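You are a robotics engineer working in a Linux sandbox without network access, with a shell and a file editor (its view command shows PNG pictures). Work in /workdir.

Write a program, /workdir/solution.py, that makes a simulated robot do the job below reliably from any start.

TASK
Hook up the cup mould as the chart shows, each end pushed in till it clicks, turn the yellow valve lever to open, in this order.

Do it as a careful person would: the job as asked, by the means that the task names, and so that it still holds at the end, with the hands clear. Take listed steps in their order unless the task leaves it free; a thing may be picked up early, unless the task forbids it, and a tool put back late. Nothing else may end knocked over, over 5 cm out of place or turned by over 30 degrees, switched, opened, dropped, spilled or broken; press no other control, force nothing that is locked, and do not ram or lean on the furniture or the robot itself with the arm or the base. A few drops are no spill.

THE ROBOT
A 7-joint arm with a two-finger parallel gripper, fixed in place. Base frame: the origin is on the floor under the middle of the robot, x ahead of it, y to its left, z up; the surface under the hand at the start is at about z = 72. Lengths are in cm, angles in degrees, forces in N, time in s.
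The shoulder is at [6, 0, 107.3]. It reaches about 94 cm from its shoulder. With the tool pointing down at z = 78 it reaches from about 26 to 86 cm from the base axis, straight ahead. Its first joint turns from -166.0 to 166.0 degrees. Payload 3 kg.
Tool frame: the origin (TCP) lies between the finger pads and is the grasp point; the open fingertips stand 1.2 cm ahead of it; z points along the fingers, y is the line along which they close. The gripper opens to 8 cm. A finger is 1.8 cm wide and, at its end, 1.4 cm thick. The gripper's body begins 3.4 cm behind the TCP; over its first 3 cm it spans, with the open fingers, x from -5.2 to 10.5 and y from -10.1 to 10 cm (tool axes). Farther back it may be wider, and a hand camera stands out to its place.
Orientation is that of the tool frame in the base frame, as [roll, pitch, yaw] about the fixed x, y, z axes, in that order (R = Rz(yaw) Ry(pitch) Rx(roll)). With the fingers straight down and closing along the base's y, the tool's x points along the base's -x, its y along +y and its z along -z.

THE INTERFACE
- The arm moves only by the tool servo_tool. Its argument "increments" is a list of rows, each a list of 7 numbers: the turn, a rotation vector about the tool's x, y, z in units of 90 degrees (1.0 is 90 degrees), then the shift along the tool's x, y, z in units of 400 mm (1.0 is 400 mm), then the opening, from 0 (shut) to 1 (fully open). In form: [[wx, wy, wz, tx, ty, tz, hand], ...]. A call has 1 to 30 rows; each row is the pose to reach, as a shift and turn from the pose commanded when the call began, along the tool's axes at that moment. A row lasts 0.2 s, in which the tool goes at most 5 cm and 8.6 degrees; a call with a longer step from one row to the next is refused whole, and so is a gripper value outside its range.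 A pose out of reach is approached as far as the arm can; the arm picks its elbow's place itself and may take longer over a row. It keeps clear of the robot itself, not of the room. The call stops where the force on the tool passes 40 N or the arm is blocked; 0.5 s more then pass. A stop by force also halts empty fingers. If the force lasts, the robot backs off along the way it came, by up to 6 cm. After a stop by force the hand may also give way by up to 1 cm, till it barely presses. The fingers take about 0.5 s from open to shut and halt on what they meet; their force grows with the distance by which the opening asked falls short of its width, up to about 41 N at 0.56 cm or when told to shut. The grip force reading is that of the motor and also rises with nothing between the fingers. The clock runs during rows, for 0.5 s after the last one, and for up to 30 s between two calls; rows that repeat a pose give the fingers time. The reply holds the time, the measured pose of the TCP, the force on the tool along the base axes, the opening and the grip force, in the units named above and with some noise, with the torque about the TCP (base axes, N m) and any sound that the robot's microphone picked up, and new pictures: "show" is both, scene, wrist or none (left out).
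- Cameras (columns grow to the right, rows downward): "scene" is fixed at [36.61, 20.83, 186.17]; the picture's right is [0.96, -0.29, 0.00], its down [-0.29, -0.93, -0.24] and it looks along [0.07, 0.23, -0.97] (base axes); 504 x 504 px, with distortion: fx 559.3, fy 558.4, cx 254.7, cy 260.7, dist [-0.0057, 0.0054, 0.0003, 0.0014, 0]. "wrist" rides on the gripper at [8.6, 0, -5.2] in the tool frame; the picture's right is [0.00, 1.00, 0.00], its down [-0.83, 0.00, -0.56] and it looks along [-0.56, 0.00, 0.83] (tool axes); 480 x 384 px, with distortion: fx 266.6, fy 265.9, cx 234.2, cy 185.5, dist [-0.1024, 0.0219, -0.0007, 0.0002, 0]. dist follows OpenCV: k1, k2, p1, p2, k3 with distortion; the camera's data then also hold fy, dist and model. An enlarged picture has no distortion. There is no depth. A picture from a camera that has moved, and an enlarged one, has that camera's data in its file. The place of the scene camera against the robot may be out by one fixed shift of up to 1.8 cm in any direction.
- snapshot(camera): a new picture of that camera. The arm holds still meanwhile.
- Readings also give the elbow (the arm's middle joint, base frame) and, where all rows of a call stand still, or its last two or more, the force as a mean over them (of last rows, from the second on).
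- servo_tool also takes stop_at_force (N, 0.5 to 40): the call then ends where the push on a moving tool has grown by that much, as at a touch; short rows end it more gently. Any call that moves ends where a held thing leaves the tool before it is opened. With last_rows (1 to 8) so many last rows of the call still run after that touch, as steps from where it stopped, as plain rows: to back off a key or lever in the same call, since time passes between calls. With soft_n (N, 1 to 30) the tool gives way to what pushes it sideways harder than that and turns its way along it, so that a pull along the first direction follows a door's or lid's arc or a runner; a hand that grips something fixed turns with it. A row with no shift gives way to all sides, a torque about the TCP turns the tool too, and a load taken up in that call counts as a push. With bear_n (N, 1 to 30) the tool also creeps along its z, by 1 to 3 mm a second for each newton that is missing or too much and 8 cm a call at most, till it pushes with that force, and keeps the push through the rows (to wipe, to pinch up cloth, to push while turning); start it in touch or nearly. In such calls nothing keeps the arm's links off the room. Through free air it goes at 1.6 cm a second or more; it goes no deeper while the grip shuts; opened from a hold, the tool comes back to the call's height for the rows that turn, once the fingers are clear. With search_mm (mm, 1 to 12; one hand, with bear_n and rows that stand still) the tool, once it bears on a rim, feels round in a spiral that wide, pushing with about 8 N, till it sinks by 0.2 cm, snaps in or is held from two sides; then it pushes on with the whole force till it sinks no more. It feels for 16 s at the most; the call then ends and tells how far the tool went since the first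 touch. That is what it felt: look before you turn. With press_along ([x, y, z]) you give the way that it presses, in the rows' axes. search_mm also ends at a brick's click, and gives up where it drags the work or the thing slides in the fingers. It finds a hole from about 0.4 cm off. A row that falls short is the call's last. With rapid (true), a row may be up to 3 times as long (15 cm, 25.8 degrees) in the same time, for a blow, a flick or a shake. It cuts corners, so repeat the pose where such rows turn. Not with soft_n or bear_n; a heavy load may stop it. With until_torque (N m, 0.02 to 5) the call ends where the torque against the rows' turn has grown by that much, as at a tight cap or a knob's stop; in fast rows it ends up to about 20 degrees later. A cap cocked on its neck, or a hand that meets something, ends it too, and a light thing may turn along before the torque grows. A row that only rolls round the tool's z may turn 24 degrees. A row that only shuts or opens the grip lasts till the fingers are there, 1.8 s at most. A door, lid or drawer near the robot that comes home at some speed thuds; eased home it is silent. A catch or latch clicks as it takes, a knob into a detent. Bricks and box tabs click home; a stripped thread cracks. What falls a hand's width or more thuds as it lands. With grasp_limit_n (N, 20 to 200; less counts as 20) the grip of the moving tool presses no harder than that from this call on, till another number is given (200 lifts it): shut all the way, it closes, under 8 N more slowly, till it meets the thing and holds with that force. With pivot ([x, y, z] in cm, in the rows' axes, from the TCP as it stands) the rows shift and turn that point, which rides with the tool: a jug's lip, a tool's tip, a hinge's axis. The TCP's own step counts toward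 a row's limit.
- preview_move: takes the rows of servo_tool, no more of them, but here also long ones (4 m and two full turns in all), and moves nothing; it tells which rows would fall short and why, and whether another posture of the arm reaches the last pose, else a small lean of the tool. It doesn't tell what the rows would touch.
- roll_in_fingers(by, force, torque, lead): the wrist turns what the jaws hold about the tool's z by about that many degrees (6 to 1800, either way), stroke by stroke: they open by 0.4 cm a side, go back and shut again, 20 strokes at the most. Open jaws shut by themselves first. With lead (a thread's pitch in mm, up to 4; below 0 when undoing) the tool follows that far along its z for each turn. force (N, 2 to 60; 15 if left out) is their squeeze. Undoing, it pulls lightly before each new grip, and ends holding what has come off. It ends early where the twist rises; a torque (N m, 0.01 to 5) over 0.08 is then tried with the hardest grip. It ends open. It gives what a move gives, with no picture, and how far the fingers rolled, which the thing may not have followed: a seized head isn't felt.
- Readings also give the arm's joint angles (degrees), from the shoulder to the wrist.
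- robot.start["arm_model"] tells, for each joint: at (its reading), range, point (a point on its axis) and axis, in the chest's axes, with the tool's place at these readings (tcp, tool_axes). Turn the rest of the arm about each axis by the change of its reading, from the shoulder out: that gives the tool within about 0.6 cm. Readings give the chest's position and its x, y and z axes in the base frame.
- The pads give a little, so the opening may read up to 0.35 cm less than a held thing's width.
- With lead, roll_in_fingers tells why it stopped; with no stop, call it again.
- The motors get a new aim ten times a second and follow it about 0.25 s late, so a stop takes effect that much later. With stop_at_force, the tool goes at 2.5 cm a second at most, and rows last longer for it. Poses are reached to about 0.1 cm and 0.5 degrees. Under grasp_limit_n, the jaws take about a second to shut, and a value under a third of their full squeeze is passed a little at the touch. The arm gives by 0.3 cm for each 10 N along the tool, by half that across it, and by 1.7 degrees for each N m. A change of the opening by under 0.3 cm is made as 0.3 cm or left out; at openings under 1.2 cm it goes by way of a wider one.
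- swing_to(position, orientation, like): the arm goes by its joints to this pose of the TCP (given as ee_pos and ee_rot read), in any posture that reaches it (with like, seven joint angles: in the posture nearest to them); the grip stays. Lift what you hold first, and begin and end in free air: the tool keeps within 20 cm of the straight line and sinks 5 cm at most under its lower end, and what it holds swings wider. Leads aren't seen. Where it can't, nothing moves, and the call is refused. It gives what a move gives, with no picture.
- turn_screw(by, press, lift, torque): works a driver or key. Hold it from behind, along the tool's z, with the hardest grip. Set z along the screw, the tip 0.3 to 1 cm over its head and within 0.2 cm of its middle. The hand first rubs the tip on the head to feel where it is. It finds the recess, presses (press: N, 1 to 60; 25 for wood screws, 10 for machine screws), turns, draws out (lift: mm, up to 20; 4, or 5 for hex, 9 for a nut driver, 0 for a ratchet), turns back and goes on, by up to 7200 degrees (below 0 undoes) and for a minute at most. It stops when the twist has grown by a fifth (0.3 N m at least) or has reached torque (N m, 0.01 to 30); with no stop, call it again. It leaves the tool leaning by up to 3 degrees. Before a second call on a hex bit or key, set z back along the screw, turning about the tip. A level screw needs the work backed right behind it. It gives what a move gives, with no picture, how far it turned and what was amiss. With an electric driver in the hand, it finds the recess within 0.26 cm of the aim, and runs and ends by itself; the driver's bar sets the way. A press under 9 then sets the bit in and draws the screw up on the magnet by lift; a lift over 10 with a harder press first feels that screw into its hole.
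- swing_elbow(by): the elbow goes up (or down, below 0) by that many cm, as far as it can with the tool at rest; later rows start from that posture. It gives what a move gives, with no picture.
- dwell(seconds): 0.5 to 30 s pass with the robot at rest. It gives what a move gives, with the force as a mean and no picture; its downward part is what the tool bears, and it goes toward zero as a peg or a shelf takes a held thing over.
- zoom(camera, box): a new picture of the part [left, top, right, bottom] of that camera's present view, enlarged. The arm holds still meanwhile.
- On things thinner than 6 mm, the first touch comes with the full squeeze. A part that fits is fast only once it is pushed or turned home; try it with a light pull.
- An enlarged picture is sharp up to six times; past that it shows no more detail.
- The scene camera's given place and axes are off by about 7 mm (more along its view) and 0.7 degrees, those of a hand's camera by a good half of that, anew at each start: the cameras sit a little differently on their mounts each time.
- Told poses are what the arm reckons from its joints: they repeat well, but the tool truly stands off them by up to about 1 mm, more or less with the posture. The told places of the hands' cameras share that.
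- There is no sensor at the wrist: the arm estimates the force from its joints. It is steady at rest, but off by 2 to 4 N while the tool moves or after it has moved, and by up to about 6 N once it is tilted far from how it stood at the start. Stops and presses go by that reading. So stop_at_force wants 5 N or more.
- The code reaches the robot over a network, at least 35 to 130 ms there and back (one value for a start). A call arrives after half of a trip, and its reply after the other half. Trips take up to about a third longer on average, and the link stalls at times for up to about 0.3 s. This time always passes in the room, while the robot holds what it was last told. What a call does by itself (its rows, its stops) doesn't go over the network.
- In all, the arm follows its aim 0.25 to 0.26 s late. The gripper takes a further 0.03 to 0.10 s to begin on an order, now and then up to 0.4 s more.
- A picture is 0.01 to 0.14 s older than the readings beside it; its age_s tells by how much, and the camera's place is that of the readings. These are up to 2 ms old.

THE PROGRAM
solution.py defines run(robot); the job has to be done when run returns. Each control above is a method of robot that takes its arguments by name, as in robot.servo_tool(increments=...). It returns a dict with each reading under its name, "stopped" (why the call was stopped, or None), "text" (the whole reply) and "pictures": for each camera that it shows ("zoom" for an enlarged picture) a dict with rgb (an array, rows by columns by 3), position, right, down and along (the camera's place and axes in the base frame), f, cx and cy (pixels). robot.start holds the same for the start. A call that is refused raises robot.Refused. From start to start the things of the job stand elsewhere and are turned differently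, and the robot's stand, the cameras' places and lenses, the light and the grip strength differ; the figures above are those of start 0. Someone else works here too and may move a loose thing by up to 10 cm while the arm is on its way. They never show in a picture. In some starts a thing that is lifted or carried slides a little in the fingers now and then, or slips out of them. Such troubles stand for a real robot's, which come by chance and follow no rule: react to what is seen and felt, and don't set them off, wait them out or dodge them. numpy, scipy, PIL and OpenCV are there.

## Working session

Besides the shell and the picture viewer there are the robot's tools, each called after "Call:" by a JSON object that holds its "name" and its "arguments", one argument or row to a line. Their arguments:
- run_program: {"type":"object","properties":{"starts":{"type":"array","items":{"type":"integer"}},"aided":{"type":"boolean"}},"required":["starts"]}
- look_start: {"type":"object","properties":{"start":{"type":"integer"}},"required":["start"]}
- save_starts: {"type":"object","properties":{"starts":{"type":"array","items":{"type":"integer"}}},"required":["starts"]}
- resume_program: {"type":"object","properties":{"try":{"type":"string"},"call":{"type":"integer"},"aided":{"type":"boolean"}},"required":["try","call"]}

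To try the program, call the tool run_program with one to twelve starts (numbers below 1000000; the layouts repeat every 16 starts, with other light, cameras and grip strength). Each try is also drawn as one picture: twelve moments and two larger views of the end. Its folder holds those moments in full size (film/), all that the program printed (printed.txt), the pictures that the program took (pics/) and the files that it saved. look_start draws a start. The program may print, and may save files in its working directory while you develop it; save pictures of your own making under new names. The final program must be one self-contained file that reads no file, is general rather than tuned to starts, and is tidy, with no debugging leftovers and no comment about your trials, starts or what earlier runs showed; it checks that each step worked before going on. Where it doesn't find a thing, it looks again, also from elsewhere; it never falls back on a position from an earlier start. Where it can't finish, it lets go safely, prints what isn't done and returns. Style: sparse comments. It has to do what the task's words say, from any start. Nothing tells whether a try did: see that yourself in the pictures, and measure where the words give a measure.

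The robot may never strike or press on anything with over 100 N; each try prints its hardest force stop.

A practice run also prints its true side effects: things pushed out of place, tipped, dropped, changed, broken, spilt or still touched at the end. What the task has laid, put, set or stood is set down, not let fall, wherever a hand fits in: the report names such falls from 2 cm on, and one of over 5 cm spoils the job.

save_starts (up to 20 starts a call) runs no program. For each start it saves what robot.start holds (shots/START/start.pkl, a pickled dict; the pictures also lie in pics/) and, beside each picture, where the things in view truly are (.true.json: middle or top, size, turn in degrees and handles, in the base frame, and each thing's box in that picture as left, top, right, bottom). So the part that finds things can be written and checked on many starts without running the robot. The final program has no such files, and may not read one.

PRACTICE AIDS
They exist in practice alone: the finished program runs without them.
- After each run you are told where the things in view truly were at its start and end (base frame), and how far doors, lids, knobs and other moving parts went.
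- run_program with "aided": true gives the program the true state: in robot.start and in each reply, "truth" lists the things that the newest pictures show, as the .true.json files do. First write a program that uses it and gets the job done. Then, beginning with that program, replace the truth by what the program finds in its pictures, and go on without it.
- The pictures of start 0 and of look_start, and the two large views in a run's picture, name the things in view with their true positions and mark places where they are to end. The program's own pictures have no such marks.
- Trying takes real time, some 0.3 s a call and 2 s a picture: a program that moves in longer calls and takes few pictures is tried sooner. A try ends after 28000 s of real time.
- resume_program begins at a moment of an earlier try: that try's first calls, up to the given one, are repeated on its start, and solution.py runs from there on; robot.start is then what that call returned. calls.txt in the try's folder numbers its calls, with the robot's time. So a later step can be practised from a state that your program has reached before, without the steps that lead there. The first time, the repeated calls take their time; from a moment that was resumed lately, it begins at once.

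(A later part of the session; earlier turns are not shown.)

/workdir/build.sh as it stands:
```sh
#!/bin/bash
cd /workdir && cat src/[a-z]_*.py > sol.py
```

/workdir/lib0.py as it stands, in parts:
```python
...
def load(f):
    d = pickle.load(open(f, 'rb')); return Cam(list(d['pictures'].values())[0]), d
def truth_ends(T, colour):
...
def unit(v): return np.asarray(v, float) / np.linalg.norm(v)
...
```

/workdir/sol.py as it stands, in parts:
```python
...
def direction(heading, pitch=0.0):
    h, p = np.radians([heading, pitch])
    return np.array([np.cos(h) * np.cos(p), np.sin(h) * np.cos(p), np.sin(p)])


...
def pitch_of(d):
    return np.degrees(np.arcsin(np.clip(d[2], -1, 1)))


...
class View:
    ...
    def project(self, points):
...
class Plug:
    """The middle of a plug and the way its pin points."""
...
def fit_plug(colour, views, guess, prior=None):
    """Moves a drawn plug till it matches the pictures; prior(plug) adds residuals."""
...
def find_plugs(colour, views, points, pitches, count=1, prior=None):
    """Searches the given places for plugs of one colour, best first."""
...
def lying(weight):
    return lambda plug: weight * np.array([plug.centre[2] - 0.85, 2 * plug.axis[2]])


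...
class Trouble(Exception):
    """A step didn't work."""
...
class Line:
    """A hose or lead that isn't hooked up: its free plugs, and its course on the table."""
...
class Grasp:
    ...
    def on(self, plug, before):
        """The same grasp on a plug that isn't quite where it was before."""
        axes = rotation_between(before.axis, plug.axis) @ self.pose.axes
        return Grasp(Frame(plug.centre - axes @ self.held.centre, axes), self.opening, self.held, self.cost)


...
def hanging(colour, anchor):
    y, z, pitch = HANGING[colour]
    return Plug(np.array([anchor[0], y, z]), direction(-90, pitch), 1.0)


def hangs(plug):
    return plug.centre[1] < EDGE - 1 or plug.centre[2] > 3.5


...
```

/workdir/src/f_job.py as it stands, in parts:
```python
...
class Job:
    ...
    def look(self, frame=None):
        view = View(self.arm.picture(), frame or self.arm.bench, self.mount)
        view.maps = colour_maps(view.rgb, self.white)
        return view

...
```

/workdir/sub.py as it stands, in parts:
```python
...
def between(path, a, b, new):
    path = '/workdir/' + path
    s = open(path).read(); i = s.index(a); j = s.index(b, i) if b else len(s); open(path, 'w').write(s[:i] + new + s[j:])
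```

```bash
cd /workdir && cat src/f_job.py
```

```text
# The job

# Each loop is made after those that it is to lie over.
ORDER = ("black", "red", "blue", "green", "orange")


class Job:
    def __init__(self, robot):
        self.arm = Arm(robot, Frame(np.array([20, 0, TABLE_HEIGHT]), np.eye(3)))
        self.mount = self.white = None
        self.sockets = {}
        self.filled = set()
        self.shifts = dict.fromkeys(ORDER, 0)
        self.failed = []
        self.valve_open = False

    # Looking

    def look(self, frame=None):
        view = View(self.arm.picture(), frame or self.arm.bench, self.mount)
        view.maps = colour_maps(view.rgb, self.white)
        return view

    def look_from(self, pose):
        self.arm.travel(pose, 8.0)
        return self.look()

    def find_bench(self):
        arm = self.arm
        base, home = arm.bench, arm.pose
        for swing in (0, -35, 35, -70, 70):
            arm.bench = base
            about = turn(Z, swing)
            arm.move(Frame(arm.shoulder + about @ (home.origin - arm.shoulder), about @ home.axes))
            for camera in ("scene", "wrist"):
                bench, score = match_bench(arm.picture(camera), base, 90, range(0, 360, 2), 0.5)
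                if score > 0.45 and self.measure_bench(bench):
                    return
        raise Trouble("the mould wasn't found")

    def measure_bench(self, rough):
        arm = self.arm
        arm.bench = rough
        arm.move(upright((26, -17, 31), 90, 35))
        pictures = [arm.picture()]
        arm.bench, score = match_bench(pictures[0], rough, 6, np.arange(-4, 4.1, 0.5), 0.2)
        if score < 0.35:
            return False
        for place, heading, tilt in (((12, -12, 14), 50, 0), ((26, -14, 14), 90, 20), ((40, -12, 14), 130, 0)):
            arm.move(upright(place, heading, tilt))
            pictures.append(arm.picture())
        fit = calibrate(pictures, arm.bench)
        if fit is None:
            arm.move(arm.pose.raised(20))
            return False
        arm.bench, self.mount = fit
        views = [View(picture, *fit) for picture in pictures]
        self.white = table_colour(views[1:])
        self.read_sockets(views[0])
        return True

    def read_sockets(self, view):
        others = (self.look_from(upright((x, y, 30), 90, 38)) for x, y in ((26, -14), (22, -20), (30, -18)))
        colours = next(filter(None, map(read_chart, itertools.chain([view], others))), None)
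        if colours is None:
            raise Trouble("the chart couldn't be read")
        self.sockets = {colour: [k for k, c in enumerate(colours) if c == colour] for colour in ORDER}

    def anchor(self, colour):
        return next((SOCKETS[k] for k in self.sockets[colour] if k in self.filled), None)

    def done(self, colour):
        return self.filled.issuperset(self.sockets[colour])

    def survey(self, attempt):
        """The lines that still have a plug on the table, and the views of them."""
        shift = (0, 5, -5)[attempt % 3]
        stations = sorted((-5, 26, 57), reverse=self.arm.pose.origin[0] > 26)
        views = [self.look_from(upright((x + shift, -18, 26), 90, -10)) for x in stations]
        table = lattice((TABLE_LEFT + 1, EDGE, 0.85), (TABLE_RIGHT - 1, 6, 0.85), 0.4)
        table = table[(table[:, 1] < FACE - 0.8) | (table[:, 0] < BOXES[0][0] - 3) | (table[:, 0] > BOXES[2][1] + 3)]
        lines = {}
        for colour in itertools.filterfalse(self.done, ORDER):
            anchor = self.anchor(colour)
            plugs = find_plugs(colour, views, table, [0], 2 if anchor is None else 1, lying(1.5))
            if plugs and anchor is not None:
                lines[colour] = Line(colour, plugs, np.linspace(plugs[0].at(-3), plugs[0].at(-12), 30))
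            elif plugs:
                if len(plugs) < 2 or np.linalg.norm(plugs[0].centre - plugs[1].centre) > LENGTH[colour] + 3:
                    plugs = [plugs[0], Plug(plugs[0].at(-LENGTH[colour]), -plugs[0].axis)]
                lines[colour] = Line(colour, plugs, trace(colour, views, *plugs))
        return lines, views

    def find_hanging(self, colour, attempt):
        """The free plug of a line that springs out from its socket and over the table's edge."""
        usual = hanging(colour, self.anchor(colour))
        x = usual.centre[0]
        reach, height = ((3, 8), (7, 12), (0, 10))[attempt % 3]
        stations = [upright((x - side * reach, EDGE - 2, height), 90 - 65 * side) for side in (1, -1)]
        views = [self.look_from(Frame(pose.origin, turn(X, -18) @ pose.axes)) for pose in stations]
        space = lattice((x - 14, EDGE - 13, -17), (x + 14, EDGE + 2, 3), 0.5)
        space = space[views[0].shows(space) & views[1].shows(space) & ((space[:, 1] < EDGE) | (space[:, 2] > 0))]
        pitches = pitch_of(usual.axis) + np.array([-10, 0, 15, 30])
        found = find_plugs(colour, views, space, pitches, 2, lambda plug: 0.7 * (plug.axis - usual.axis))
        plugs = [plug for plug in found if cKDTree(space).query(plug.centre)[0] < 1.5 and plug.axis[1] < 0.1][:1]
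        return ({colour: Line(colour, plugs, np.zeros((0, 3)))} if plugs else {}), views

    def look_in_hand(self, colour, held):
        """Where the plug now lies in the fingers."""
        view = self.look(self.arm.tool)

        def between_pads(plug, trust=0.6):
            return np.r_[6 * plug.centre[1], 12 * plug.axis[1],
                         trust * (plug.centre - held.centre), 2 * trust * (plug.axis - held.axis)]

        seen = fit_plug(colour, [view], held, between_pads)
        return seen if seen.score > 0.55 else held

    # Handling

    def room(self, lines, without, also=None):
        """The obstacles for a grasp on one line; also names a line to count as hooked up."""
        loops = [self.sockets[c] for c in ORDER if self.done(c) or c == also]
        filled = self.filled.union(*loops)
        return Room(filled, loops, [line for c, line in lines.items() if c not in (without, also)], self.failed)

    def rank(self, plans):
        """The best plans, each with its cost for the arm and the path to over its grasp."""
        rated = []
        for plan in sorted(plans, key=lambda plan: plan.cost):
            if sum(cost < plan.cost for cost, *_ in rated) < 3:
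                margin, path = self.arm.rate(plan.grasp.approach(), plan.way)
                if margin > 0:
                    rated.append((plan.cost + max(COMFORT - margin, 0) / 2, path, plan))
        return sorted(rated, key=lambda entry: entry[0])[:8]

    def choose(self, plans):
        """The best plan whose grasp is in reach, or None; the hand goes to over that grasp."""
        for _, path, plan in self.rank(plans):
            if self.arm.enter(path) and self.arm.reaches([plan.grasp.pose]):
                return plan
            self.failed.append(plan.grasp.pose)
        return None

    def take(self, colour, plug, grasp, views):
        """Looks at the plug once more from close by and grips it."""
        arm = self.arm
        view = self.look()
        prior = None if hangs(plug) else lying(0.5)
        alone = fit_plug(colour, [view], plug, lambda p: 0.7 * (p.centre - plug.centre))
        if alone.score < 0.6 or np.linalg.norm(alone.centre - plug.centre) > 1.0:
            raise Trouble(f"the {colour} plug is no longer where it was")
        seen = fit_plug(colour, views + [view], alone, prior)
        if not hangs(plug) and seen.centre[2] < 1.02 and abs(seen.axis[2]) < 0.1:
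            seen = fit_plug(colour, views + [view], seen, lying(30))
        grasp = grasp.on(seen, plug)
        arm.opening = grasp.opening
        arm.move(grasp.back(3.5), step=1.0)
        arrived = arm.move(grasp.pose, step=0.5, stop_at_force=10)
        if arrived or np.linalg.norm(arm.pose.origin - grasp.pose.origin) < 0.25:
            arm.grip(0.0)
            if 2.4 < arm.width < 3.8 if abs(grasp.held.axis[1]) > 0.5 else 1.4 < arm.width < 1.9:
                return seen, grasp
        self.failed.append(grasp.pose)
        self.let_go(grasp.opening)
        raise Trouble(f"the {colour} plug wasn't gripped")

    def let_go(self, opening):
        self.arm.grip(opening)
        self.arm.move(self.arm.pose.shifted(-4 * Z), step=1.5)

    def carry(self, way):
        arrived = self.arm.move(way[0], step=1.0, angle=4) and (len(way) == 1 or self.arm.steer(way[1:]))
        if self.arm.width < 1.2:
            self.arm.grip(2.7)
            raise Trouble("a plug slipped out of the fingers")
        return arrived

    def layings(self, line, lines, first):
        """Plans that lay a plug where it can be taken by its sides, or let it hang if the other one is in."""
        colour, anchor = line.colour, self.anchor(line.colour)
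        now, later = self.room(lines, colour), self.room(lines, colour, also=first if first != colour else None)

        def usable(goal):
            return not later.in_loop(goal.centre) and all(
                any(later.grasps_for(goal, SOCKETS[k], 0.6)) for k in self.sockets[colour])

        for plug in line.plugs:
            grasps = sorted(now.grasps(plug, (side_grasps, end_grasps)), key=lambda grasp: grasp.cost)[:6]
            if not plug.score or not grasps:
                continue
            if anchor is None:
                places = new_places(line, plug, now, ORDER[:ORDER.index(colour)], self.arm.shoulder)
                goals = itertools.islice(((cost, goal) for cost, goal in places if usable(goal)), 3)
            else:
                goals = [] if hangs(plug) else [(0, hanging(colour, anchor))]
            for (cost, goal), grasp in itertools.product(goals, grasps):
                level = Plug(goal.centre * [1, 1, 0] + 7 * Z, direction(heading_of(goal.axis)))
                above = grasp.on(level, plug)
                down = above.on(goal, level).pose.raised(0.1)
                if now.admits(down, grasp.opening):
                    way = [grasp.back(2), grasp.pose.raised(7 - plug.centre[2]), above.pose, down.raised(2), down]
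                    yield Plan(plug, grasp, way, cost + grasp.cost + 30 * now.in_loop(plug.centre))

    def shift(self, line, lines, views, first):
        self.shifts[line.colour] += 1
        plan = self.choose(self.layings(line, lines, first)) if self.shifts[line.colour] < 7 else None
        if plan is None:
            raise Trouble(f"there is no way to move the {line.colour} line")
        _, grasp = self.take(line.colour, plan.plug, plan.grasp, views)
        self.carry([grasp.back(2)] + plan.way[1:-1])
        self.arm.move(plan.way[-1], step=0.5, stop_at_force=10)
        self.let_go(grasp.opening)

    def in_the_way(self, colour, lines, views):
        """A line that lies on this one, or that its loop would shut in."""
        for other in lines.values():
            if other.colour == colour or self.shifts[other.colour] >= 2 or self.anchor(other.colour) is not None:
                continue
            room = self.room(lines, other.colour, also=colour)
            if lies_on(other, lines[colour], views) or not any(
                    any(room.grasps(plug, (side_grasps, end_grasps))) for plug in other.plugs
                    if not room.in_loop(plug.centre)):
                return other
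        return None

    def pluggings(self, line, room, anchor, socket):
        """Plans that bring a plug of the line to the socket."""
        for plug in line.plugs:
            if not plug.score or room.in_loop(plug.centre) and self.shifts[line.colour] < 2:
                continue
            for grasp in room.grasps_for(plug, socket):
                seated = holding(grasp.held, socket + SEATED, Y)
                swing = self.arm.coordinates(seated)[5] - self.arm.coordinates(grasp.pose)[5]
                if anchor is None:
                    cost = abs(swing) / 40 + abs(plug.centre[0] - socket[0]) / 15
                elif abs(swing + 90 - 180 * np.sign(socket[0] - anchor[0]) + wrap(heading_of(plug.axis), -90)) < 150:
                    cost = 0
                else:
                    continue
                way = way_to(line.colour, grasp, plug, anchor, socket) + [seated.shifted(Z)]
                yield Plan(plug, grasp, way, cost + grasp.cost)

    def socket_order(self, colour):
        """A line begins at the socket from which its free end will hang within easier reach."""
        def difficulty(order):
            anchor, socket = SOCKETS[order]
            line = Line(colour, [hanging(colour, anchor)], np.zeros((0, 3)))
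            ranked = self.rank(self.pluggings(line, self.room({}, colour), anchor, socket))
            return ranked[0][0] if ranked else np.inf

        return min(self.sockets[colour], self.sockets[colour][::-1], key=difficulty)

    def push_home(self, colour, held, socket):
        """Pushes the held plug in; tells whether it clicked."""
        arm = self.arm

        def missing():
            return (socket + SEATED - arm.pose.origin - arm.pose.axes @ held.centre)[1]

        self.look_in_hand(colour, held)
        for attempt in range(3):
            if attempt:
                held = self.look_in_hand(colour, held)
            self.carry([holding(held, socket + READY, Y)])
            arm.stay(10, bear_n=30, search_mm=6, press_along=arm.pose.axes[1].tolist())
            if not arm.heard("snap") and missing() < 1.3:
                arm.move(Frame(arm.pose.origin + (missing() + 1.2) * Y, arm.pose.axes), step=0.12, stop_at_force=32)
            if arm.heard("snap"):
                return True
            self.carry([holding(held, socket + READY, Y)])
        return False

    def plug_in(self, colour, k, attempt):
        """One go at filling a socket: either plugs an end in or moves a line to make that possible."""
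        socket, anchor = SOCKETS[k], self.anchor(colour)
        searches = [lambda: self.survey(attempt)]
        if anchor is not None:
            searches.insert(0, lambda: self.find_hanging(colour, attempt))
        for search in searches:
            lines, views = search()
            if colour in lines:
                break
        else:
            raise Trouble(f"no free {colour} plug was found")
        other = self.in_the_way(colour, lines, views) if anchor is None else None
        plan = None if other else self.choose(self.pluggings(lines[colour], self.room(lines, colour), anchor, socket))
        if plan is None:
            return self.shift(other or lines[colour], lines, views, colour)
        plug, grasp = self.take(colour, plan.plug, plan.grasp, views)
        way = way_to(colour, grasp, plug, anchor, socket)
        if self.carry(way) and self.push_home(colour, grasp.held, socket):
            self.filled.add(k)
            return self.let_go(2.7)
        nearest = np.argmin([np.linalg.norm(pose.origin - self.arm.pose.origin) for pose in way])
        self.carry(way[nearest::-1])
        self.arm.move(grasp.pose, step=0.5, stop_at_force=10)
        self.let_go(grasp.opening)
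        raise Trouble(f"the {colour} plug didn't go in")

    def hook_up(self, colour):
        for k in self.socket_order(colour):
            troubles = 0
            while k not in self.filled:
                try:
                    self.plug_in(colour, k, troubles)
                except Trouble as trouble:
                    troubles += 1
                    if troubles == 6:
                        raise
                    print(f"trying again: {trouble}")

    def check_plugs(self):
        """Looks at every socket and counts as empty those without their plug home."""
        views = [self.look_from(upright((x, -7, 16), 90, -5)) for x in (46, 33, 20, 7)]
        for colour, k in [(c, k) for c in ORDER for k in self.sockets[c] if k in self.filled]:
            home = Plug(SOCKETS[k] + SEATED, Y)

            def in_socket(plug):
                return np.r_[3 * (plug.centre - home.centre)[::2], 6 * (plug.axis - Y)]

            seen = fit_plug(colour, views, home, in_socket)
            if seen.score < 0.4 or seen.centre[1] < home.centre[1] - 0.6:
                self.filled.remove(k)

    def lever_angle(self):
        views = [self.look_from(upright((x, -8, 20), 90, 5)) for x in (6, -2)]
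        angles = np.arange(-20, 111)
        bars = np.array([[r * direction(angle) + 10.9 * Z for r in np.linspace(2, 4.2, 8)] for angle in angles])
        cover = ndimage.gaussian_filter1d(np.min([view.pick(view.maps["brass"], bars) for view in views], 0).mean(1), 6)
        if cover.max() < 0.3:
            raise Trouble("the valve lever wasn't found")
        return angles[cover.argmax()]

    def open_valve(self):
        """Pushes the lever round to its stop with the shut fingers."""
        arm = self.arm

        def beside(angle):
            push = direction(angle + 90)
            stand_off = 0.6 + 1.6 * abs(push[0]) + 0.9 * abs(push[1])
            return upright(3.4 * direction(angle) - stand_off * push + [0, -0.45, 10.6], 90, 22)

        for further in (0, 0, 6, 12):
            angle = self.lever_angle()
            if angle > 83 and further:
                break
            arm.travel(beside(angle - 15).raised(4), 0.0)
            arm.move(beside(angle - 15), step=0.5, stop_at_force=10)
            arm.move(*map(beside, np.linspace(angle, 103 + further, 12)), step=0.5, stop_at_force=18)
            arm.move(beside(80), beside(80).raised(5), step=1.0)
            if self.lever_angle() > 83:
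                self.valve_open = True
                return


def run(robot):
    job = Job(robot)
    try:
        job.find_bench()
        for _ in range(2):
            for colour in ORDER:
                job.hook_up(colour)
            job.check_plugs()
            if len(job.filled) == len(SOCKETS):
                job.open_valve()
                break
    except (Trouble, robot.Refused) as trouble:
        print(f"stopped: {trouble}")
    arm = job.arm
    if arm.opening == 0:
        job.let_go(4.4)
    arm.move(arm.pose.raised(max(25 - arm.pose.origin[2], 0)))
    missing = [colour for colour in ORDER if not job.sockets or not job.done(colour)]
    if missing:
        print(f"not hooked up: {', '.join(missing)}")
    print("all hooked up and the valve is open" if job.valve_open else "the valve isn't open")
```

```bash
cd /workdir && cat dev.py && cat brief.sh odd.sh && cat tmp/t_hang2.py && cat sub.py && ls runs | tail -30
```

```text
"""Development wrapper: logs steps, compares with the truth when aided, saves views."""
import sys, pickle, time, traceback
sys.path.insert(0, '/workdir')
import numpy as np, cv2
import sol
from sol import *
from lib0 import truth_ends
np.set_printoptions(precision=2, suppress=True, linewidth=200)
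LOG = []; S = {}
def log(*a):
    LOG.append(' '.join(str(x) for x in a))
    with open('log.txt', 'a') as f: f.write(LOG[-1] + '\n')
def ps(p): return '%s h%.0f p%.0f s%.2f' % (p.centre, heading_of(p.axis), pitch_of(p.axis), p.score)
def err(colour, p, frame):
    try: E = truth_ends(S['truth'], colour)
    except Exception: return ''
    if not E: return ''
    c, d = min([((c - frame.origin) @ frame.axes, d @ frame.axes) for c, d in E], key=lambda e: np.linalg.norm(e[0] - p.centre))
    return 'ERR mm %s deg %.0f' % (np.round((p.centre - c) * 10).astype(int), np.degrees(np.arccos(min(1, d @ p.axis))))
class Spy:
    def __init__(s, r): s.r = r; s.start = r.start; s.Refused = r.Refused; s.n = 0
    def __getattr__(s, name):
        def call(**kw):
            try: rep = getattr(s.r, name)(**kw); s.n += 1
            except s.Refused as e:
                s.n += 1; log('   #%d REFUSED' % s.n, name, str(e)[:200], np.round(kw.get('like', [])).tolist()); raise
            if name == 'preview_move':
                if 'short' in rep['text']: log('   preview', len(kw['increments']), rep['text'][17:130])
                return rep
            if name != 'snapshot': open('q.txt', 'a').write('%d t%.1f %s %s %s %s\n' % (s.n, rep['clock'], name, np.round(rep['joint angles']).astype(int).tolist(), np.round(np.subtract(kw['like'], rep['joint angles'])).astype(int).tolist() if 'like' in kw else '', rep['ee_pos']))
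            if rep.get('truth'): S['truth'] = rep['truth']
            if name != 'snapshot':
                heard = [l for l in rep['text'].split('\n') if 'heard' in l or 'reach' in l]
                if rep['stopped'] or heard: log('   #%d' % s.n, name, {k: v for k, v in kw.items() if k not in ('increments', 'press_along')}, (rep['stopped'] or '')[:110], heard, 'F', rep['ft_force'], 'w', rep['gripper_width'], 'q', np.round(rep['joint angles']).astype(int).tolist())
            return rep
        return call
def wrap_(cls, name, after):
    f = getattr(cls, name)
    def g(self, *a, **k):
        try: r = f(self, *a, **k)
        except Trouble as e: log('  TROUBLE in', name, e); raise
        after(self, r, *a, **k); return r
    setattr(cls, name, g)
def keep(job, name, obj):
    pickle.dump((obj, job.arm.bench, S.get('truth'), job.filled, job.sockets, job.arm.shoulder), open('%03d_%s.pkl' % (job.arm.robot.n, name), 'wb'))
def slim(views):
    out = []
    for v in views:
        w = View.__new__(View); w.__dict__ = {k: x for k, x in v.__dict__.items() if k != 'maps'}; out.append(w)
    return out
def on_lines(name):
    def f(job, r, *a):
        log('#%d t%.0f' % (job.arm.robot.n, job.arm.reply['clock']), name, '; '.join(c + ' ' + ' '.join('(%.0f,%.0f,%.1f|%.0f|%.1f)' % (*p.centre, heading_of(p.axis), p.score) for p in l.plugs) for c, l in r[0].items()),
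            *([ps(l.plugs[0]) + err(c, l.plugs[0], job.arm.bench) for c, l in r[0].items()] if name == 'hanging' else []))
        keep(job, name, (r[0], slim(r[1]), job.white))
    return f
wrap_(Job, 'survey', on_lines('survey')); wrap_(Job, 'find_hanging', on_lines('hanging'))
wrap_(Job, 'take', lambda j, r, c, p, g, v: log('  #%d took' % j.arm.robot.n, c, ps(r[0]), err(c, r[0], j.arm.bench), 'held', g.held.axis, 'tool z', g.pose.axes[:, 2], 'w', j.arm.width, 'q', np.round(j.arm.reply['joint angles']).astype(int).tolist()))
_look = Job.look
def look(self, frame=None):
    S['view'] = _look(self, frame); return S['view']
Job.look = look
def in_hand(j, r, c, h):
    log('  #%d in hand' % j.arm.robot.n, r.centre - h.centre, r.axis - h.axis, 's%.2f' % r.score, 'fit', err(c, r, j.arm.tool), '| prior', err(c, h, j.arm.tool))
    keep(j, 'hand', (c, h, slim([S['view']]), j.white, j.arm.tool))
wrap_(Job, 'look_in_hand', in_hand)
wrap_(Job, 'push_home', lambda j, r, c, h, s: log('  #%d push' % j.arm.robot.n, c, s[0], r, 'off', j.arm.pose.origin + j.arm.pose.axes @ h.centre - s - SEATED))
wrap_(Job, 'shift', lambda j, r, l, ls, v, f: log('  shifted', l.colour, 'for', f, 'to', j.arm.pose.origin))
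wrap_(Job, 'choose', lambda j, r, p: log('  chose', r and 'cost %.1f margin %.0f' % (r.cost, j.arm.rate(r.grasp.approach(), r.way)[0]), 'q', np.round(j.arm.reply['joint angles']).astype(int).tolist()))
wrap_(Job, 'carry', lambda *a, **k: None); wrap_(Job, 'plug_in', lambda *a, **k: None)
wrap_(Job, 'check_plugs', lambda j, r: log('#%d check' % j.arm.robot.n, sorted(j.filled)))
wrap_(Job, 'lever_angle', lambda j, r: log('#%d lever' % j.arm.robot.n, r))
wrap_(Job, 'measure_bench', lambda j, r, b: log('#%d bench' % j.arm.robot.n, r, j.arm.bench.origin, j.mount, 'shoulder', j.arm.shoulder, j.sockets))
_fit = sol.fit_plug
def fit(colour, views, guess, prior=None):
    r = _fit(colour, views, guess, prior)
    if prior and prior.__name__ == 'in_socket': log('  seat', colour, ps(r))
    return r
sol.fit_plug = fit
def run(robot):
    sol.run(Spy(robot))
#!/bin/bash
# condensed log
for d in "$@"; do echo "== $d"; grep -v -e "in hand" -e "it sank and bears.*snap" -e "^  seat" -e "TROUBLE in plug_in .*gripped" -e preview $d/log.txt | sed -E 's/\|[0-9]\.[0-9]\)/)/g; s/,0\.[89]\|/|/g; s/ tool z \[[^]]*\]//; s/the commanded pose[^[]*//; s/the force on the tool changed by as much as was asked/F/; s/ +/ /g' | cut -c1-${W:-210}; done
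#!/bin/bash
# only the unusual lines of a log, with the line before
for d in "$@"; do echo "== $d"; W=260 ./brief.sh $d | grep -v -e "TROUBLE in plug_in.*\(gripped\|longer\|slipped\|no way\)" -e "bear_n.*sank" -e "stop_at_force': 32.*snap" | grep -B${B:-2} -E "TROUBLE|REFUSED|servo_tool|swing_to|False" | sed -E 's/ held \[[^]]*\]//; s/ERR mm//' | cut -c1-${W:-200} | head -${N:-30}; done
import sys, pickle, glob; sys.path.insert(0,'/workdir')
import numpy as np, sol; from sol import *
from lib0 import truth_ends
np.set_printoptions(precision=1, suppress=True, linewidth=200)
res = {}
for f in sorted(sum([glob.glob(p + '/*hanging.pkl') for p in sys.argv[1:]], [])):
    (lines, views, white), bench, truth, filled, sockets, sh = pickle.load(open(f, 'rb'))
    half = [c for c in sockets if len(filled & set(sockets[c])) == 1]
    colour = list(lines)[0] if lines else half[-1]
    key = (f.split('/')[1], colour)
    if key in res: continue
    for v in views: v.maps = colour_maps(v.rgb, white)
    job = Job.__new__(Job); job.sockets, job.filled = sockets, filled
    it = iter(views); job.look_from = lambda pose: next(it)
    found, _ = job.find_hanging(colour, 0)
    E = [((c - bench.origin) @ bench.axes, d @ bench.axes) for c, d in truth_ends(truth, colour)] if truth else []
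    E = [e for e in E if e[0][1] < -20]
    if not found or not E: res[key] = 'none' if not found else 'notruth'; continue
    p = found[colour].plugs[0]; c, d = E[0]
    res[key] = '%s/%.0f' % (np.round((p.centre - c) * 10).astype(int).tolist(), np.degrees(np.arccos(min(1, d @ p.axis)))) + (' true %s p%.0f h%.0f' % (c[1:], pitch_of(d), heading_of(d)) if colour in LEADS else '')
for c in ORDER: print(c, '; '.join(v.replace(', ', ',') for k, v in res.items() if k[1] == c))
def sub(path, a, b):
    path = '/workdir/' + path
    s = open(path).read(); assert s.count(a) == 1, (path, a, s.count(a)); open(path, 'w').write(s.replace(a, b))
def between(path, a, b, new):
    path = '/workdir/' + path
    s = open(path).read(); i = s.index(a); j = s.index(b, i) if b else len(s); open(path, 'w').write(s[:i] + new + s[j:])
015_start11
016_start11
017_start11
018_start11
019_start0
019_start11
020_start0
020_start11
021_start1
021_start13
021_start2
021_start3
021_start6
021_start8
022_start8
023_start2
023_start3
023_start8
024_start2
024_start3
024_start8
025_start8
026_start3
026_start8
027_start3
027_start8
028_start4
028_start5
028_start7
028_start8
```

```bash
cd /workdir && ./build.sh && time python tmp/t_hang2.py 'runs/02[1678]_*'
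```

```text
black [0,0,1]/2; [-1,0,2]/0; [1,-1,2]/2; [0,1,1]/0; [0,0,2]/1; [0,-1,2]/2; [0,1,1]/2; [0,0,1]/1; [0,1,1]/1; [-1,0,0]/3; [1,-1,1]/2; [0,0,0]/1; [1,0,1]/2; [0,0,0]/3
red [1,-1,0]/2; [-2,1,2]/2; [1,0,0]/0; [0,1,1]/3; [1,-1,1]/1; [0,-1,2]/1; [0,2,2]/2; [0,-1,1]/3; [0,1,2]/3; [0,-1,0]/3; [1,-1,1]/3; [0,0,0]/1; [0,-1,2]/4
blue [1,0,0]/1; [-2,1,2]/2; [0,1,1]/3; [1,-1,1]/3; [0,-1,0]/2; [0,2,1]/1; [0,-1,1]/2; [0,0,1]/3; [0,-1,1]/4; [1,0,1]/2; [0,-1,0]/2; [0,0,2]/3
green [0,1,1]/1 true [-30.2  -4.2] p-50 h-79; [1,-2,1]/4 true [-30.2  -4.4] p-53 h-93; [-1,-1,-1]/2 true [-30.3  -4.3] p-52 h-90; [0,-1,1]/4 true [-30.1  -4.4] p-53 h-93
orange [1,-1,2]/3 true [-30.9 -10.7] p-77 h-98; [-1,-1,1]/3 true [-29.9 -11. ] p-84 h-72; [-4,1,-1]/23 true [-30.2 -10.9] p-83 h-90; [0,-2,1]/5 true [-31.  -10.6] p-77 h-82; [0,0,0]/2 true [-31.1 -10.7] p-76 h-90; [1,-1,2]/3 true [-31.  -10.8] p-77 h-82
real	1m28.340s
user	1m36.746s
sys	0m11.712s
```

```bash
cd /workdir && cat > tmp/t_hang3.py <<'E'
import sys, pickle, glob; sys.path.insert(0,'/workdir')
import numpy as np, sol, cv2; from sol import *
from lib0 import truth_ends
np.set_printoptions(precision=1, suppress=True, linewidth=200)
tiles=[]
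for f in sorted(sum([glob.glob(p + '/*hanging.pkl') for p in sys.argv[1:]], [])):
    (lines, views, white), bench, truth, filled, sockets, sh = pickle.load(open(f, 'rb'))
    half = [c for c in sockets if len(filled & set(sockets[c])) == 1]
    colour = list(lines)[0] if lines else half[-1]
    if colour != 'orange': continue
    E = [((c - bench.origin) @ bench.axes, d @ bench.axes) for c, d in truth_ends(truth, colour)]
    c, d = [e for e in E if e[0][1] < -20][0]
    row=[]
    for v in views:
        x,y = v.project(c).round().astype(int)
        im = cv2.copyMakeBorder(v.rgb,60,60,60,60,0)[y:y+120,x:x+120]
        row.append(cv2.resize(im,(240,240),interpolation=cv2.INTER_CUBIC))
    print(f, [np.degrees(np.arccos(unit(c-v.place)@d)).round() for v in views], [v.place for v in views])
    tiles.append(np.vstack(row))
cv2.imwrite('tmp/hang3.png', np.hstack(tiles[:6])[...,::-1])
E
python tmp/t_hang3.py 'runs/02[1678]_*'
```

```text
runs/021_start6/320_hanging.pkl [np.float64(32.0), np.float64(36.0)] [array([ 45.1, -36.2,  10.8]), array([ 62.6, -36.4,  10.9])]
runs/026_start8/687_hanging.pkl [np.float64(24.0), np.float64(23.0)] [array([ 23.1, -30.3,  13.8]), array([ 44. , -30.4,  13.9])]
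runs/027_start3/436_hanging.pkl [np.float64(28.0), np.float64(20.0)] [array([ 22.9, -30.2,  14.2]), array([ 44.2, -30.1,  14.1])]
runs/028_start4/342_hanging.pkl [np.float64(22.0), np.float64(29.0)] [array([ 22.9, -30.2,  14.6]), array([ 44.2, -30.1,  14.4])]
runs/028_start4/363_hanging.pkl [np.float64(26.0), np.float64(32.0)] [array([ 18.8, -30.4,  18.5]), array([ 48.1, -30.1,  18.5])]
runs/028_start5/336_hanging.pkl [np.float64(26.0), np.float64(27.0)] [array([ 22.4, -29.9,  14.1]), array([ 44.3, -30.8,  14.3])]
runs/028_start7/404_hanging.pkl [np.float64(24.0), np.float64(28.0)] [array([ 22.7, -30.3,  14.1]), array([ 44.3, -30.5,  14. ])]
```

View /workdir/tmp/hang3.png

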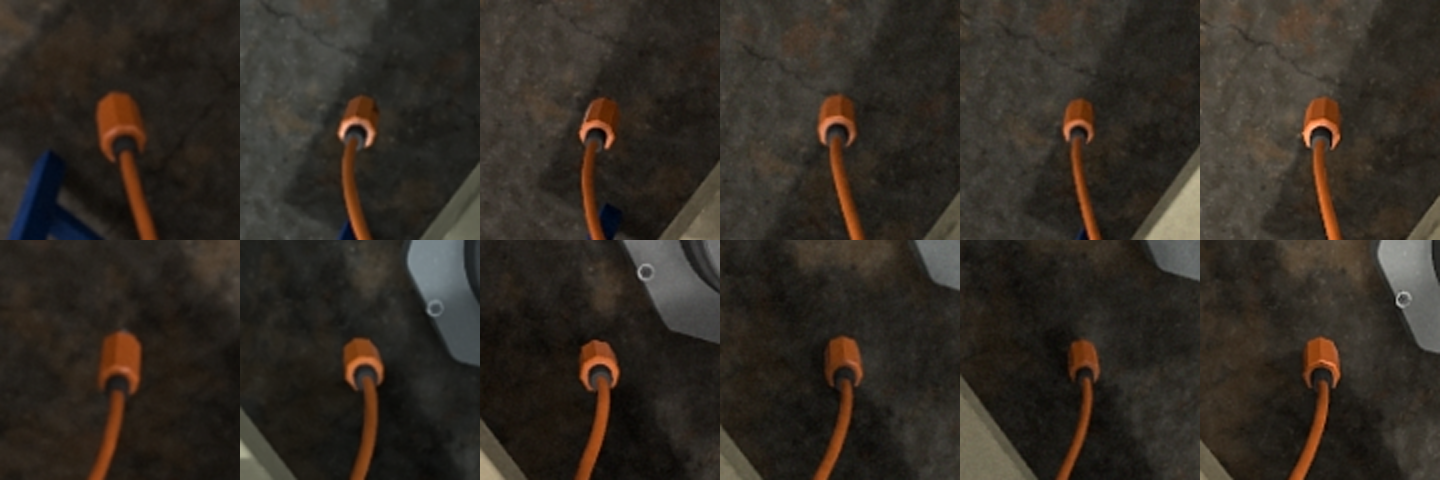

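```bash
cd /workdir && python - <<'E'
from sub import *
between('src/f_job.py', "        pitches = pitch_of(usual.axis)", "    def look_in_hand", '''        pitches = pitch_of(usual.axis) + np.array([-10, 0, 15, 30])

        def as_usual(plug):
            return 0.7 * (plug.axis - usual.axis)

        for plug in find_plugs(colour, views, space, pitches, 2, as_usual):
            if cKDTree(space).query(plug.centre)[0] < 1.5 and plug.axis[1] < 0.1:
                # Seen nearly end-on, a plug shows little of its direction.
                if usual.axis[2] < -0.9:
                    plug = fit_plug(colour, views, Plug(plug.centre, usual.axis), as_usual)
                return {colour: Line(colour, [plug], np.zeros((0, 3)))}, views
        return {}, views

''')
between('src/f_job.py', "    def take(self", "        grasp = grasp.on(seen, plug)", '''    def look_closely(self, colour, plug, views):
        """The plug as it shows from just above its grasp."""
        view = self.look()
        alone = fit_plug(colour, [view], plug, lambda p: 0.7 * (p.centre - plug.centre))
        if alone.score < 0.6 or np.linalg.norm(alone.centre - plug.centre) > 1.0:
            if hangs(plug):
                return plug
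            raise Trouble(f"the {colour} plug is no longer where it was")
        seen = fit_plug(colour, views + [view], alone, None if hangs(plug) else lying(0.5))
        if not hangs(plug) and seen.centre[2] < 1.02 and abs(seen.axis[2]) < 0.1:
            seen = fit_plug(colour, views + [view], seen, lying(30))
        return seen

    def take(self, colour, plug, grasp, views):
        """Looks at the plug once more and grips it."""
        arm = self.arm
        seen = self.look_closely(colour, plug, views)
''')
E
./build.sh && sed -i 's/if key in res: continue/if key in res or (len(sys.argv) > 2 and colour not in LEADS): continue/' tmp/t_hang2.py && python tmp/t_hang2.py 'runs/02[1678]_*' x; grep -h "took" runs/02[78]*/log.txt | grep -E "p-[3-9][0-9]" | sed -E 's/held.*//' | cut -c1-120
```

```text
black 
red 
blue 
green [0,1,1]/1 true [-30.2  -4.2] p-50 h-79; [1,-2,1]/4 true [-30.2  -4.4] p-53 h-93; [-1,-1,-1]/2 true [-30.3  -4.3] p-52 h-90; [0,-1,1]/4 true [-30.1  -4.4] p-53 h-93
orange [1,-1,2]/3 true [-30.9 -10.7] p-77 h-98; [-1,-1,0]/3 true [-29.9 -11. ] p-84 h-72; [-1,1,1]/3 true [-30.2 -10.9] p-83 h-90; [0,-2,1]/5 true [-31.  -10.6] p-77 h-82; [0,0,0]/2 true [-31.1 -10.7] p-76 h-90; [1,-1,2]/3 true [-31.  -10.8] p-77 h-82
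  #92 took black [ 19.52 -29.64  -2.04] h-89 p-37 s0.88 ERR mm [0 1 1] deg 2 
  #182 took red [  4.74 -33.26  -8.09] h-90 p-58 s1.00 ERR mm [-1  1  0] deg 2 
  #256 took blue [ -1.26 -33.04  -6.97] h-91 p-54 s1.00 ERR mm [0 2 1] deg 1 
  #368 took green [ 41.55 -30.05  -4.16] h-79 p-52 s1.00 ERR mm [-1  1  1] deg 2 
  #448 took orange [ 35.65 -30.13 -10.84] h-102 p-83 s0.99 ERR mm [-1  1  1] deg 1 
  #60 took black [ 19.95 -29.73  -1.73] h-87 p-31 s0.93 ERR mm [-1 -1  0] deg 3 
  #141 took red [ 24.09 -32.75  -8.03] h-90 p-59 s1.00 ERR mm [-1  1  2] deg 1 
  #219 took blue [ -0.48 -33.13  -6.92] h-89 p-53 s1.00 ERR mm [ 0 -1  0] deg 1 
  #78 took black [ 19.56 -29.76  -1.86] h-90 p-33 s0.91 ERR mm [ 1 -1  0] deg 2 
  #136 took red [  5.88 -33.29  -7.92] h-88 p-57 s1.00 ERR mm [ 1 -1  1] deg 2 
  #208 took blue [ 15.22 -32.46  -7.12] h-88 p-56 s0.96 ERR mm [ 1 -1  1] deg 1 
  #284 took green [ 37.99 -30.35  -4.38] h-91 p-53 s1.00 ERR mm [ 1 -2  0] deg 1 
  #374 took orange [ 32.6  -31.2  -10.65] h-91 p-77 s1.00 ERR mm [ 1 -2  1] deg 2 
  #77 took black [ 19.63 -29.72  -1.92] h-88 p-35 s0.91 ERR mm [1 0 0] deg 1 
  #145 took red [  4.98 -33.39  -7.99] h-90 p-57 s0.97 ERR mm [0 0 0] deg 1 
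  #201 took blue [ 15.26 -32.5   -7.1 ] h-90 p-56 s0.99 ERR mm [0 0 1] deg 0 
  #279 took green [ 37.86 -30.31  -4.33] h-91 p-53 s1.00 ERR mm [-1  0 -1] deg 1 
  #347 took orange [ 33.15 -31.06 -10.65] h-92 p-77 s1.00 ERR mm [0 0 0] deg 3 
  #80 took black [ 19.77 -29.79  -1.86] h-89 p-33 s0.90 ERR mm [0 0 1] deg 2 
  #148 took red [ 24.16 -32.91  -8.12] h-88 p-58 s1.00 ERR mm [0 0 2] deg 1 
  #230 took blue [ -0.36 -33.18  -7.02] h-89 p-54 s1.00 ERR mm [1 0 1] deg 2 
  #256 took blue [ -0.27 -32.93  -7.09] h-87 p-55 s1.00 ERR mm [ 1 -1  1] deg 2 
  #343 took green [ 47.96 -30.2   -4.32] h-92 p-53 s1.00 ERR mm [ 0 -1  2] deg 2 
  #415 took orange [ 33.67 -31.05 -10.71] h-89 p-77 s1.00 ERR mm [ 0 -1  1] deg 2 
```

```bash
cd /workdir && N=40 B=3 ./odd.sh runs/028_start7 runs/028_start4 runs/028_start5
```

```text
== runs/028_start7
 #191 took blue [-10. -10.62 0.85] h-173 p-0 s0.87  [0 0 1] deg 2 w 1.58 q [74, 56, 3, 85, 15, 35, -79]
 #209 push blue -1.0 True off [-0.03 -0.14 0.04]
#217 t331 hanging blue (-0,-33,-6.9|-89) [ -0.33 -33.14 -6.92] h-89 p-54 s2.80 [0 0 2] deg 2
 #224 REFUSED swing_to it found no way there; nothing moved [147.0, 58.0, -41.0, 126.0, 141.0, 4.0, -62.0]
 chose cost 0.0 margin 17 q [140, 55, -38, 122, 159, 0, -87]
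 #230 took blue [ -0.36 -33.18 -7.02] h-89 p-54 s1.00  [1 0 1] deg 2 w 1.58 q [140, 66, -37, 116, 154, 5, -75]
 #232 servo_tool {} ['out of reach, approached as far as the arm can: row 6 (row 6: joint 5, 6 at its end (1 is at the shoulder); short by 1.4 cm and 4.0 degrees)'] F [-0.4, -0.7, -2.6] w 1.58 q [77, 
 #233 servo_tool {} ['out of reach, approached as far as the arm can: row 1 (row 1: joint 5, 6 at its end (1 is at the shoulder); short by 0.8 cm and 3.0 degrees)'] F [0.3, 0.3, -2.4] w 1.58 q [76, 42
 #236 servo_tool {} ["out of reach, approached as far as the arm can: row 3 (row 3: the arm would meet the robot's body; short by 0.6 cm and 0.0 degrees)"] F [0.5, 0.3, -1.6] w 4.39 q [140, 59, -37, 1
 TROUBLE in plug_in the blue plug didn't go in
== runs/028_start4
 #334 push orange 33.5 True off [-0.03 0.13 0.01]
#342 t539 hanging orange (33,-31,-9.6|2) [ 32.76 -31.01 -9.56] h2 p-57 s1.99 [ 2 0 10] deg 34
 chose cost 4.0 margin 17 q [8, 41, 6, 150, 139, 60, -47]
 #352 servo_tool {} ['out of reach, approached as far as the arm can: row 2 (row 2: joint 5, 7 at its end (1 is at the shoulder); short by 0.3 cm and 9.0 degrees)'] F [2.1, 0.8, -0.2] w 4.39 q [95, 80
 #353 servo_tool {'stop_at_force': 10} ['out of reach, approached as far as the arm can: row 1 (row 1: joint 5, 7 at its end (1 is at the shoulder); short by 0.3 cm and 6.0 degrees)'] F [3.0, -1.4, -2
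 TROUBLE in take the orange plug wasn't gripped
== runs/028_start5
#17 t26 survey black (41,-16|-7) (15,-12|174); red (22,-7|2) (-12,-8|-180); blue (-13,-14|171) (19,-19|-8); green (57,-13|-20) (30,-5|167); orange (68,-13|11) (34,-18|-171)
 chose None q [46, 6, 20, 124, 2, 60, 20]
 chose cost 3.5 margin 35 q [15, 28, 3, 132, 22, 6, -42]
 #25 servo_tool {} stopped in row 1: the force on the tool passed its limit at 40 N (the readings are from after the stop); the c [] F [-1.0, -0.4, -0.6] w 2.68 q [10, 37, 8, 127, 23, 2, -45]
--
 #367 push orange 54.0 True off [0.04 0.05 0.06]
#380 check [0, 1, 2, 3, 4, 5, 6, 7, 8, 9]
#384 lever -20
 #387 servo_tool {'stop_at_force': 18} stopped in row 26: F; [] F [0.3, -1.1, -1.2] w 0.0 q [47, 40, 6, 106, -28, 14, 32]
```

```bash
cd /workdir && python - <<'E'
import pickle, numpy as np
s = pickle.load(open('shots/7/start.pkl','rb'))
print(np.array(s['arm_model']['range']).T); print(s['arm_model']['at']); print(np.array(s['arm_model']['axis']).round(2)); print(np.array(s['arm_model']['point']))
E
awk '$1>=218 && $1<=270' runs/028_start7/q.txt | cut -c1-150; grep -h REFUSED runs/02[678]*/log.txt
```

```text
[[-164.  -99. -164.    6. -164.  -33. -209.]
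 [ 164.   99.  164.  174.  164.  179.  119.]]
[22.46, -14.57, 0.92, 120.44, 0.22, 74.14, 23.3]
[[ 0.    0.    1.  ]
 [-0.38  0.92  0.  ]
 [-0.23 -0.1   0.97]
 [-0.4   0.92 -0.  ]
 [ 0.88  0.38 -0.27]
 [-0.4   0.92 -0.  ]
 [ 0.   -0.   -1.  ]]
[[ 6.    0.    0.  ]
 [ 6.    0.    0.  ]
 [-1.35 -3.04 30.58]
 [ 5.98  0.13 32.66]
 [41.97 15.66 30.1 ]
 [41.97 15.66 30.1 ]
 [50.05 19.13 19.4 ]]
218 t335.3 servo_tool [59, 25, 14, 117, 3, 55, -39]  [20.17, 52.11, 86.05]
219 t337.6 servo_tool [66, 13, 10, 122, -2, 45, 2]  [20.11, 55.13, 94.11]
220 t340.5 swing_to [145, 33, -59, 136, 50, 5, 0] [1, 1, -1, 0, 3, 1, -2] [20.01, 55.13, 91.1]
221 t341.8 swing_to [140, 35, -47, 136, 70, -1, -14] [2, 2, -2, 0, 3, 2, -2] [17.73, 52.91, 86.2]
222 t343.3 swing_to [140, 42, -42, 130, 107, -1, -44] [0, 0, 0, 0, -2, 0, 2] [15.5, 50.63, 81.28]
223 t344.7 swing_to [141, 49, -40, 126, 134, 0, -66] [0, 0, 0, 0, -1, 0, 2] [13.24, 48.34, 76.5]
225 t346.7 servo_tool [140, 55, -38, 122, 159, 0, -87]  [10.97, 46.19, 71.58]
228 t348.5 servo_tool [140, 59, -37, 120, 158, 2, -83]  [11.42, 46.57, 69.14]
229 t350.6 servo_tool [140, 66, -37, 116, 154, 5, -75]  [11.99, 47.29, 65.83]
230 t352.0 servo_tool [140, 66, -37, 116, 154, 5, -75]  [11.99, 47.29, 65.82]
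231 t353.1 servo_tool [140, 62, -37, 119, 155, 4, -77]  [11.67, 46.84, 67.77]
232 t355.1 servo_tool [77, 42, 7, 104, 163, -32, -141]  [15.62, 47.43, 77.24]
233 t355.9 servo_tool [76, 42, 8, 104, 163, -33, -142]  [15.63, 47.38, 77.27]
234 t361.6 servo_tool [140, 66, -37, 116, 153, 5, -74]  [12.09, 47.32, 65.88]
235 t363.0 servo_tool [140, 66, -37, 116, 153, 5, -74]  [12.09, 47.32, 65.88]
236 t364.5 servo_tool [140, 59, -37, 120, 162, 2, -87]  [10.88, 46.05, 68.75]
237 t366.2 servo_tool [106, 31, -16, 116, 127, -19, -84]  [18.63, 53.69, 86.09]
238 t367.4 servo_tool [87, 27, 0, 104, 138, -31, -107]  [21.53, 56.45, 94.1]
239 t371.3 swing_to [79, 16, -4, 118, 2, 46, -1] [-4, -16, 4, 17, -2, -1, 1] [21.5, 56.52, 94.07]
240 t375.3 servo_tool [90, 29, -7, 113, 18, 54, 91]  [10.0, 55.99, 84.08]
242 t376.6 servo_tool [89, 32, -10, 104, 18, 61, 89]  [13.31, 59.15, 86.11]
243 t380.9 servo_tool [65, 19, 6, 129, 8, 48, -44]  [19.77, 46.12, 84.03]
245 t385.1 servo_tool [63, 22, 6, 120, 6, 55, -45]  [22.95, 49.31, 86.1]
246 t387.4 servo_tool [73, 13, 2, 123, -1, 44, 0]  [20.19, 54.99, 94.08]
247 t390.0 swing_to [142, 28, -59, 135, 39, 13, 5] [2, 1, -1, 0, 3, 1, -2] [20.12, 55.08, 91.1]
248 t391.2 swing_to [140, 33, -51, 137, 57, 8, -7] [2, 2, -2, -1, 4, 2, -2] [18.0, 52.83, 86.18]
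249 t392.4 swing_to [131, 35, -36, 136, 74, 0, -20] [3, 2, -3, 0, 3, 2, -1] [15.8, 50.75, 81.34]
250 t393.9 swing_to [133, 43, -33, 130, 108, 0, -46] [0, 0, 0, 0, -2, 0, 2] [13.73, 48.61, 76.44]
251 t395.1 swing_to [138, 52, -35, 127, 124, 5, -54] [-1, 0, 0, 0, 1, 0, -2] [11.49, 46.51, 71.62]
254 t396.9 servo_tool [139, 57, -36, 124, 127, 8, -55]  [11.83, 46.89, 69.14]
255 t399.0 servo_tool [138, 64, -35, 120, 129, 9, -54]  [12.3, 47.44, 65.81]
256 t400.4 servo_tool [138, 64, -35, 120, 129, 9, -54]  [12.3, 47.44, 65.82]
257 t401.5 servo_tool [139, 60, -35, 123, 128, 8, -55]  [12.04, 47.03, 67.73]
258 t403.2 swing_to [126, 46, -28, 130, 92, 6, -37] [3, 1, -3, 0, 2, 3, 0] [13.42, 47.23, 71.31]
259 t404.8 swing_to [122, 36, -31, 136, 56, 13, -15] [0, 0, 0, 0, 0, 0, 0] [14.86, 47.29, 74.98]
260 t406.3 swing_to [115, 28, -32, 136, 33, 26, -6] [3, 1, -3, 0, 3, 1, -2] [16.29, 47.61, 78.59]
261 t407.5 swing_to [99, 22, -24, 131, 14, 39, -11] [0, 0, 0, 0, 0, 0, 0] [19.52, 47.26, 82.22]
262 t408.8 swing_to [81, 21, -10, 132, 0, 37, -21] [2, 0, -2, 0, 1, 0, -1] [22.97, 46.43, 82.19]
263 t410.2 swing_to [65, 22, 1, 130, -14, 36, -40] [2, 0, -2, 0, 1, 0, -1] [27.95, 46.47, 82.22]
264 t411.3 swing_to [62, 23, 2, 128, -19, 33, -56] [2, 0, -2, 0, 2, 0, -1] [30.85, 47.2, 82.22]
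265 t412.6 swing_to [67, 25, -6, 126, -15, 30, -79] [-2, 0, 2, 0, -1, 0, 1] [33.55, 48.21, 82.21]
266 t413.7 swing_to [60, 27, -1, 123, -19, 28, -95] [1, 0, -1, 0, 0, 0, 0] [35.96, 49.5, 82.24]
267 t414.9 swing_to [54, 30, 4, 120, -21, 26, -113] [1, 0, -1, 0, 1, 0, -1] [37.94, 51.06, 82.21]
268 t416.0 swing_to [48, 32, 10, 116, -23, 25, -131] [1, 0, -1, 0, 1, 0, -1] [39.63, 52.76, 82.19]
269 t417.2 swing_to [54, 36, 0, 116, -27, 8, -144] [2, 0, -1, 0, 3, 0, -3] [41.08, 54.4, 80.33]
270 t418.5 swing_to [72, 42, -20, 119, -30, -10, -133] [0, 0, 1, 1, 8, 0, -7] [41.0, 54.38, 78.58]
   #57 REFUSED swing_to it found no way there; nothing moved [149.0, 56.0, -109.0, 140.0, 59.0, 67.0, -14.0]
   #59 REFUSED swing_to it found no way there; nothing moved [151.0, 60.0, -107.0, 139.0, 64.0, 69.0, -24.0]
   #61 REFUSED swing_to it found no way there; nothing moved [152.0, 65.0, -106.0, 138.0, 68.0, 72.0, -34.0]
   #63 REFUSED swing_to it found no way there; nothing moved [151.0, 65.0, -99.0, 140.0, 74.0, 67.0, -36.0]
   #65 REFUSED swing_to it found no way there; nothing moved [149.0, 60.0, -90.0, 141.0, 78.0, 57.0, -38.0]
   #250 REFUSED swing_to it found no way there; nothing moved [142.0, 38.0, -32.0, 150.0, 15.0, -1.0, 64.0]
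   #124 REFUSED swing_to it found no way there; nothing moved [34.0, 28.0, 7.0, 164.0, -155.0, 44.0, -16.0]
   #135 REFUSED swing_to it found no way there; nothing moved [99.0, -70.0, -142.0, 158.0, -155.0, 26.0, -135.0]
   #224 REFUSED swing_to it found no way there; nothing moved [147.0, 58.0, -41.0, 126.0, 141.0, 4.0, -62.0]
```

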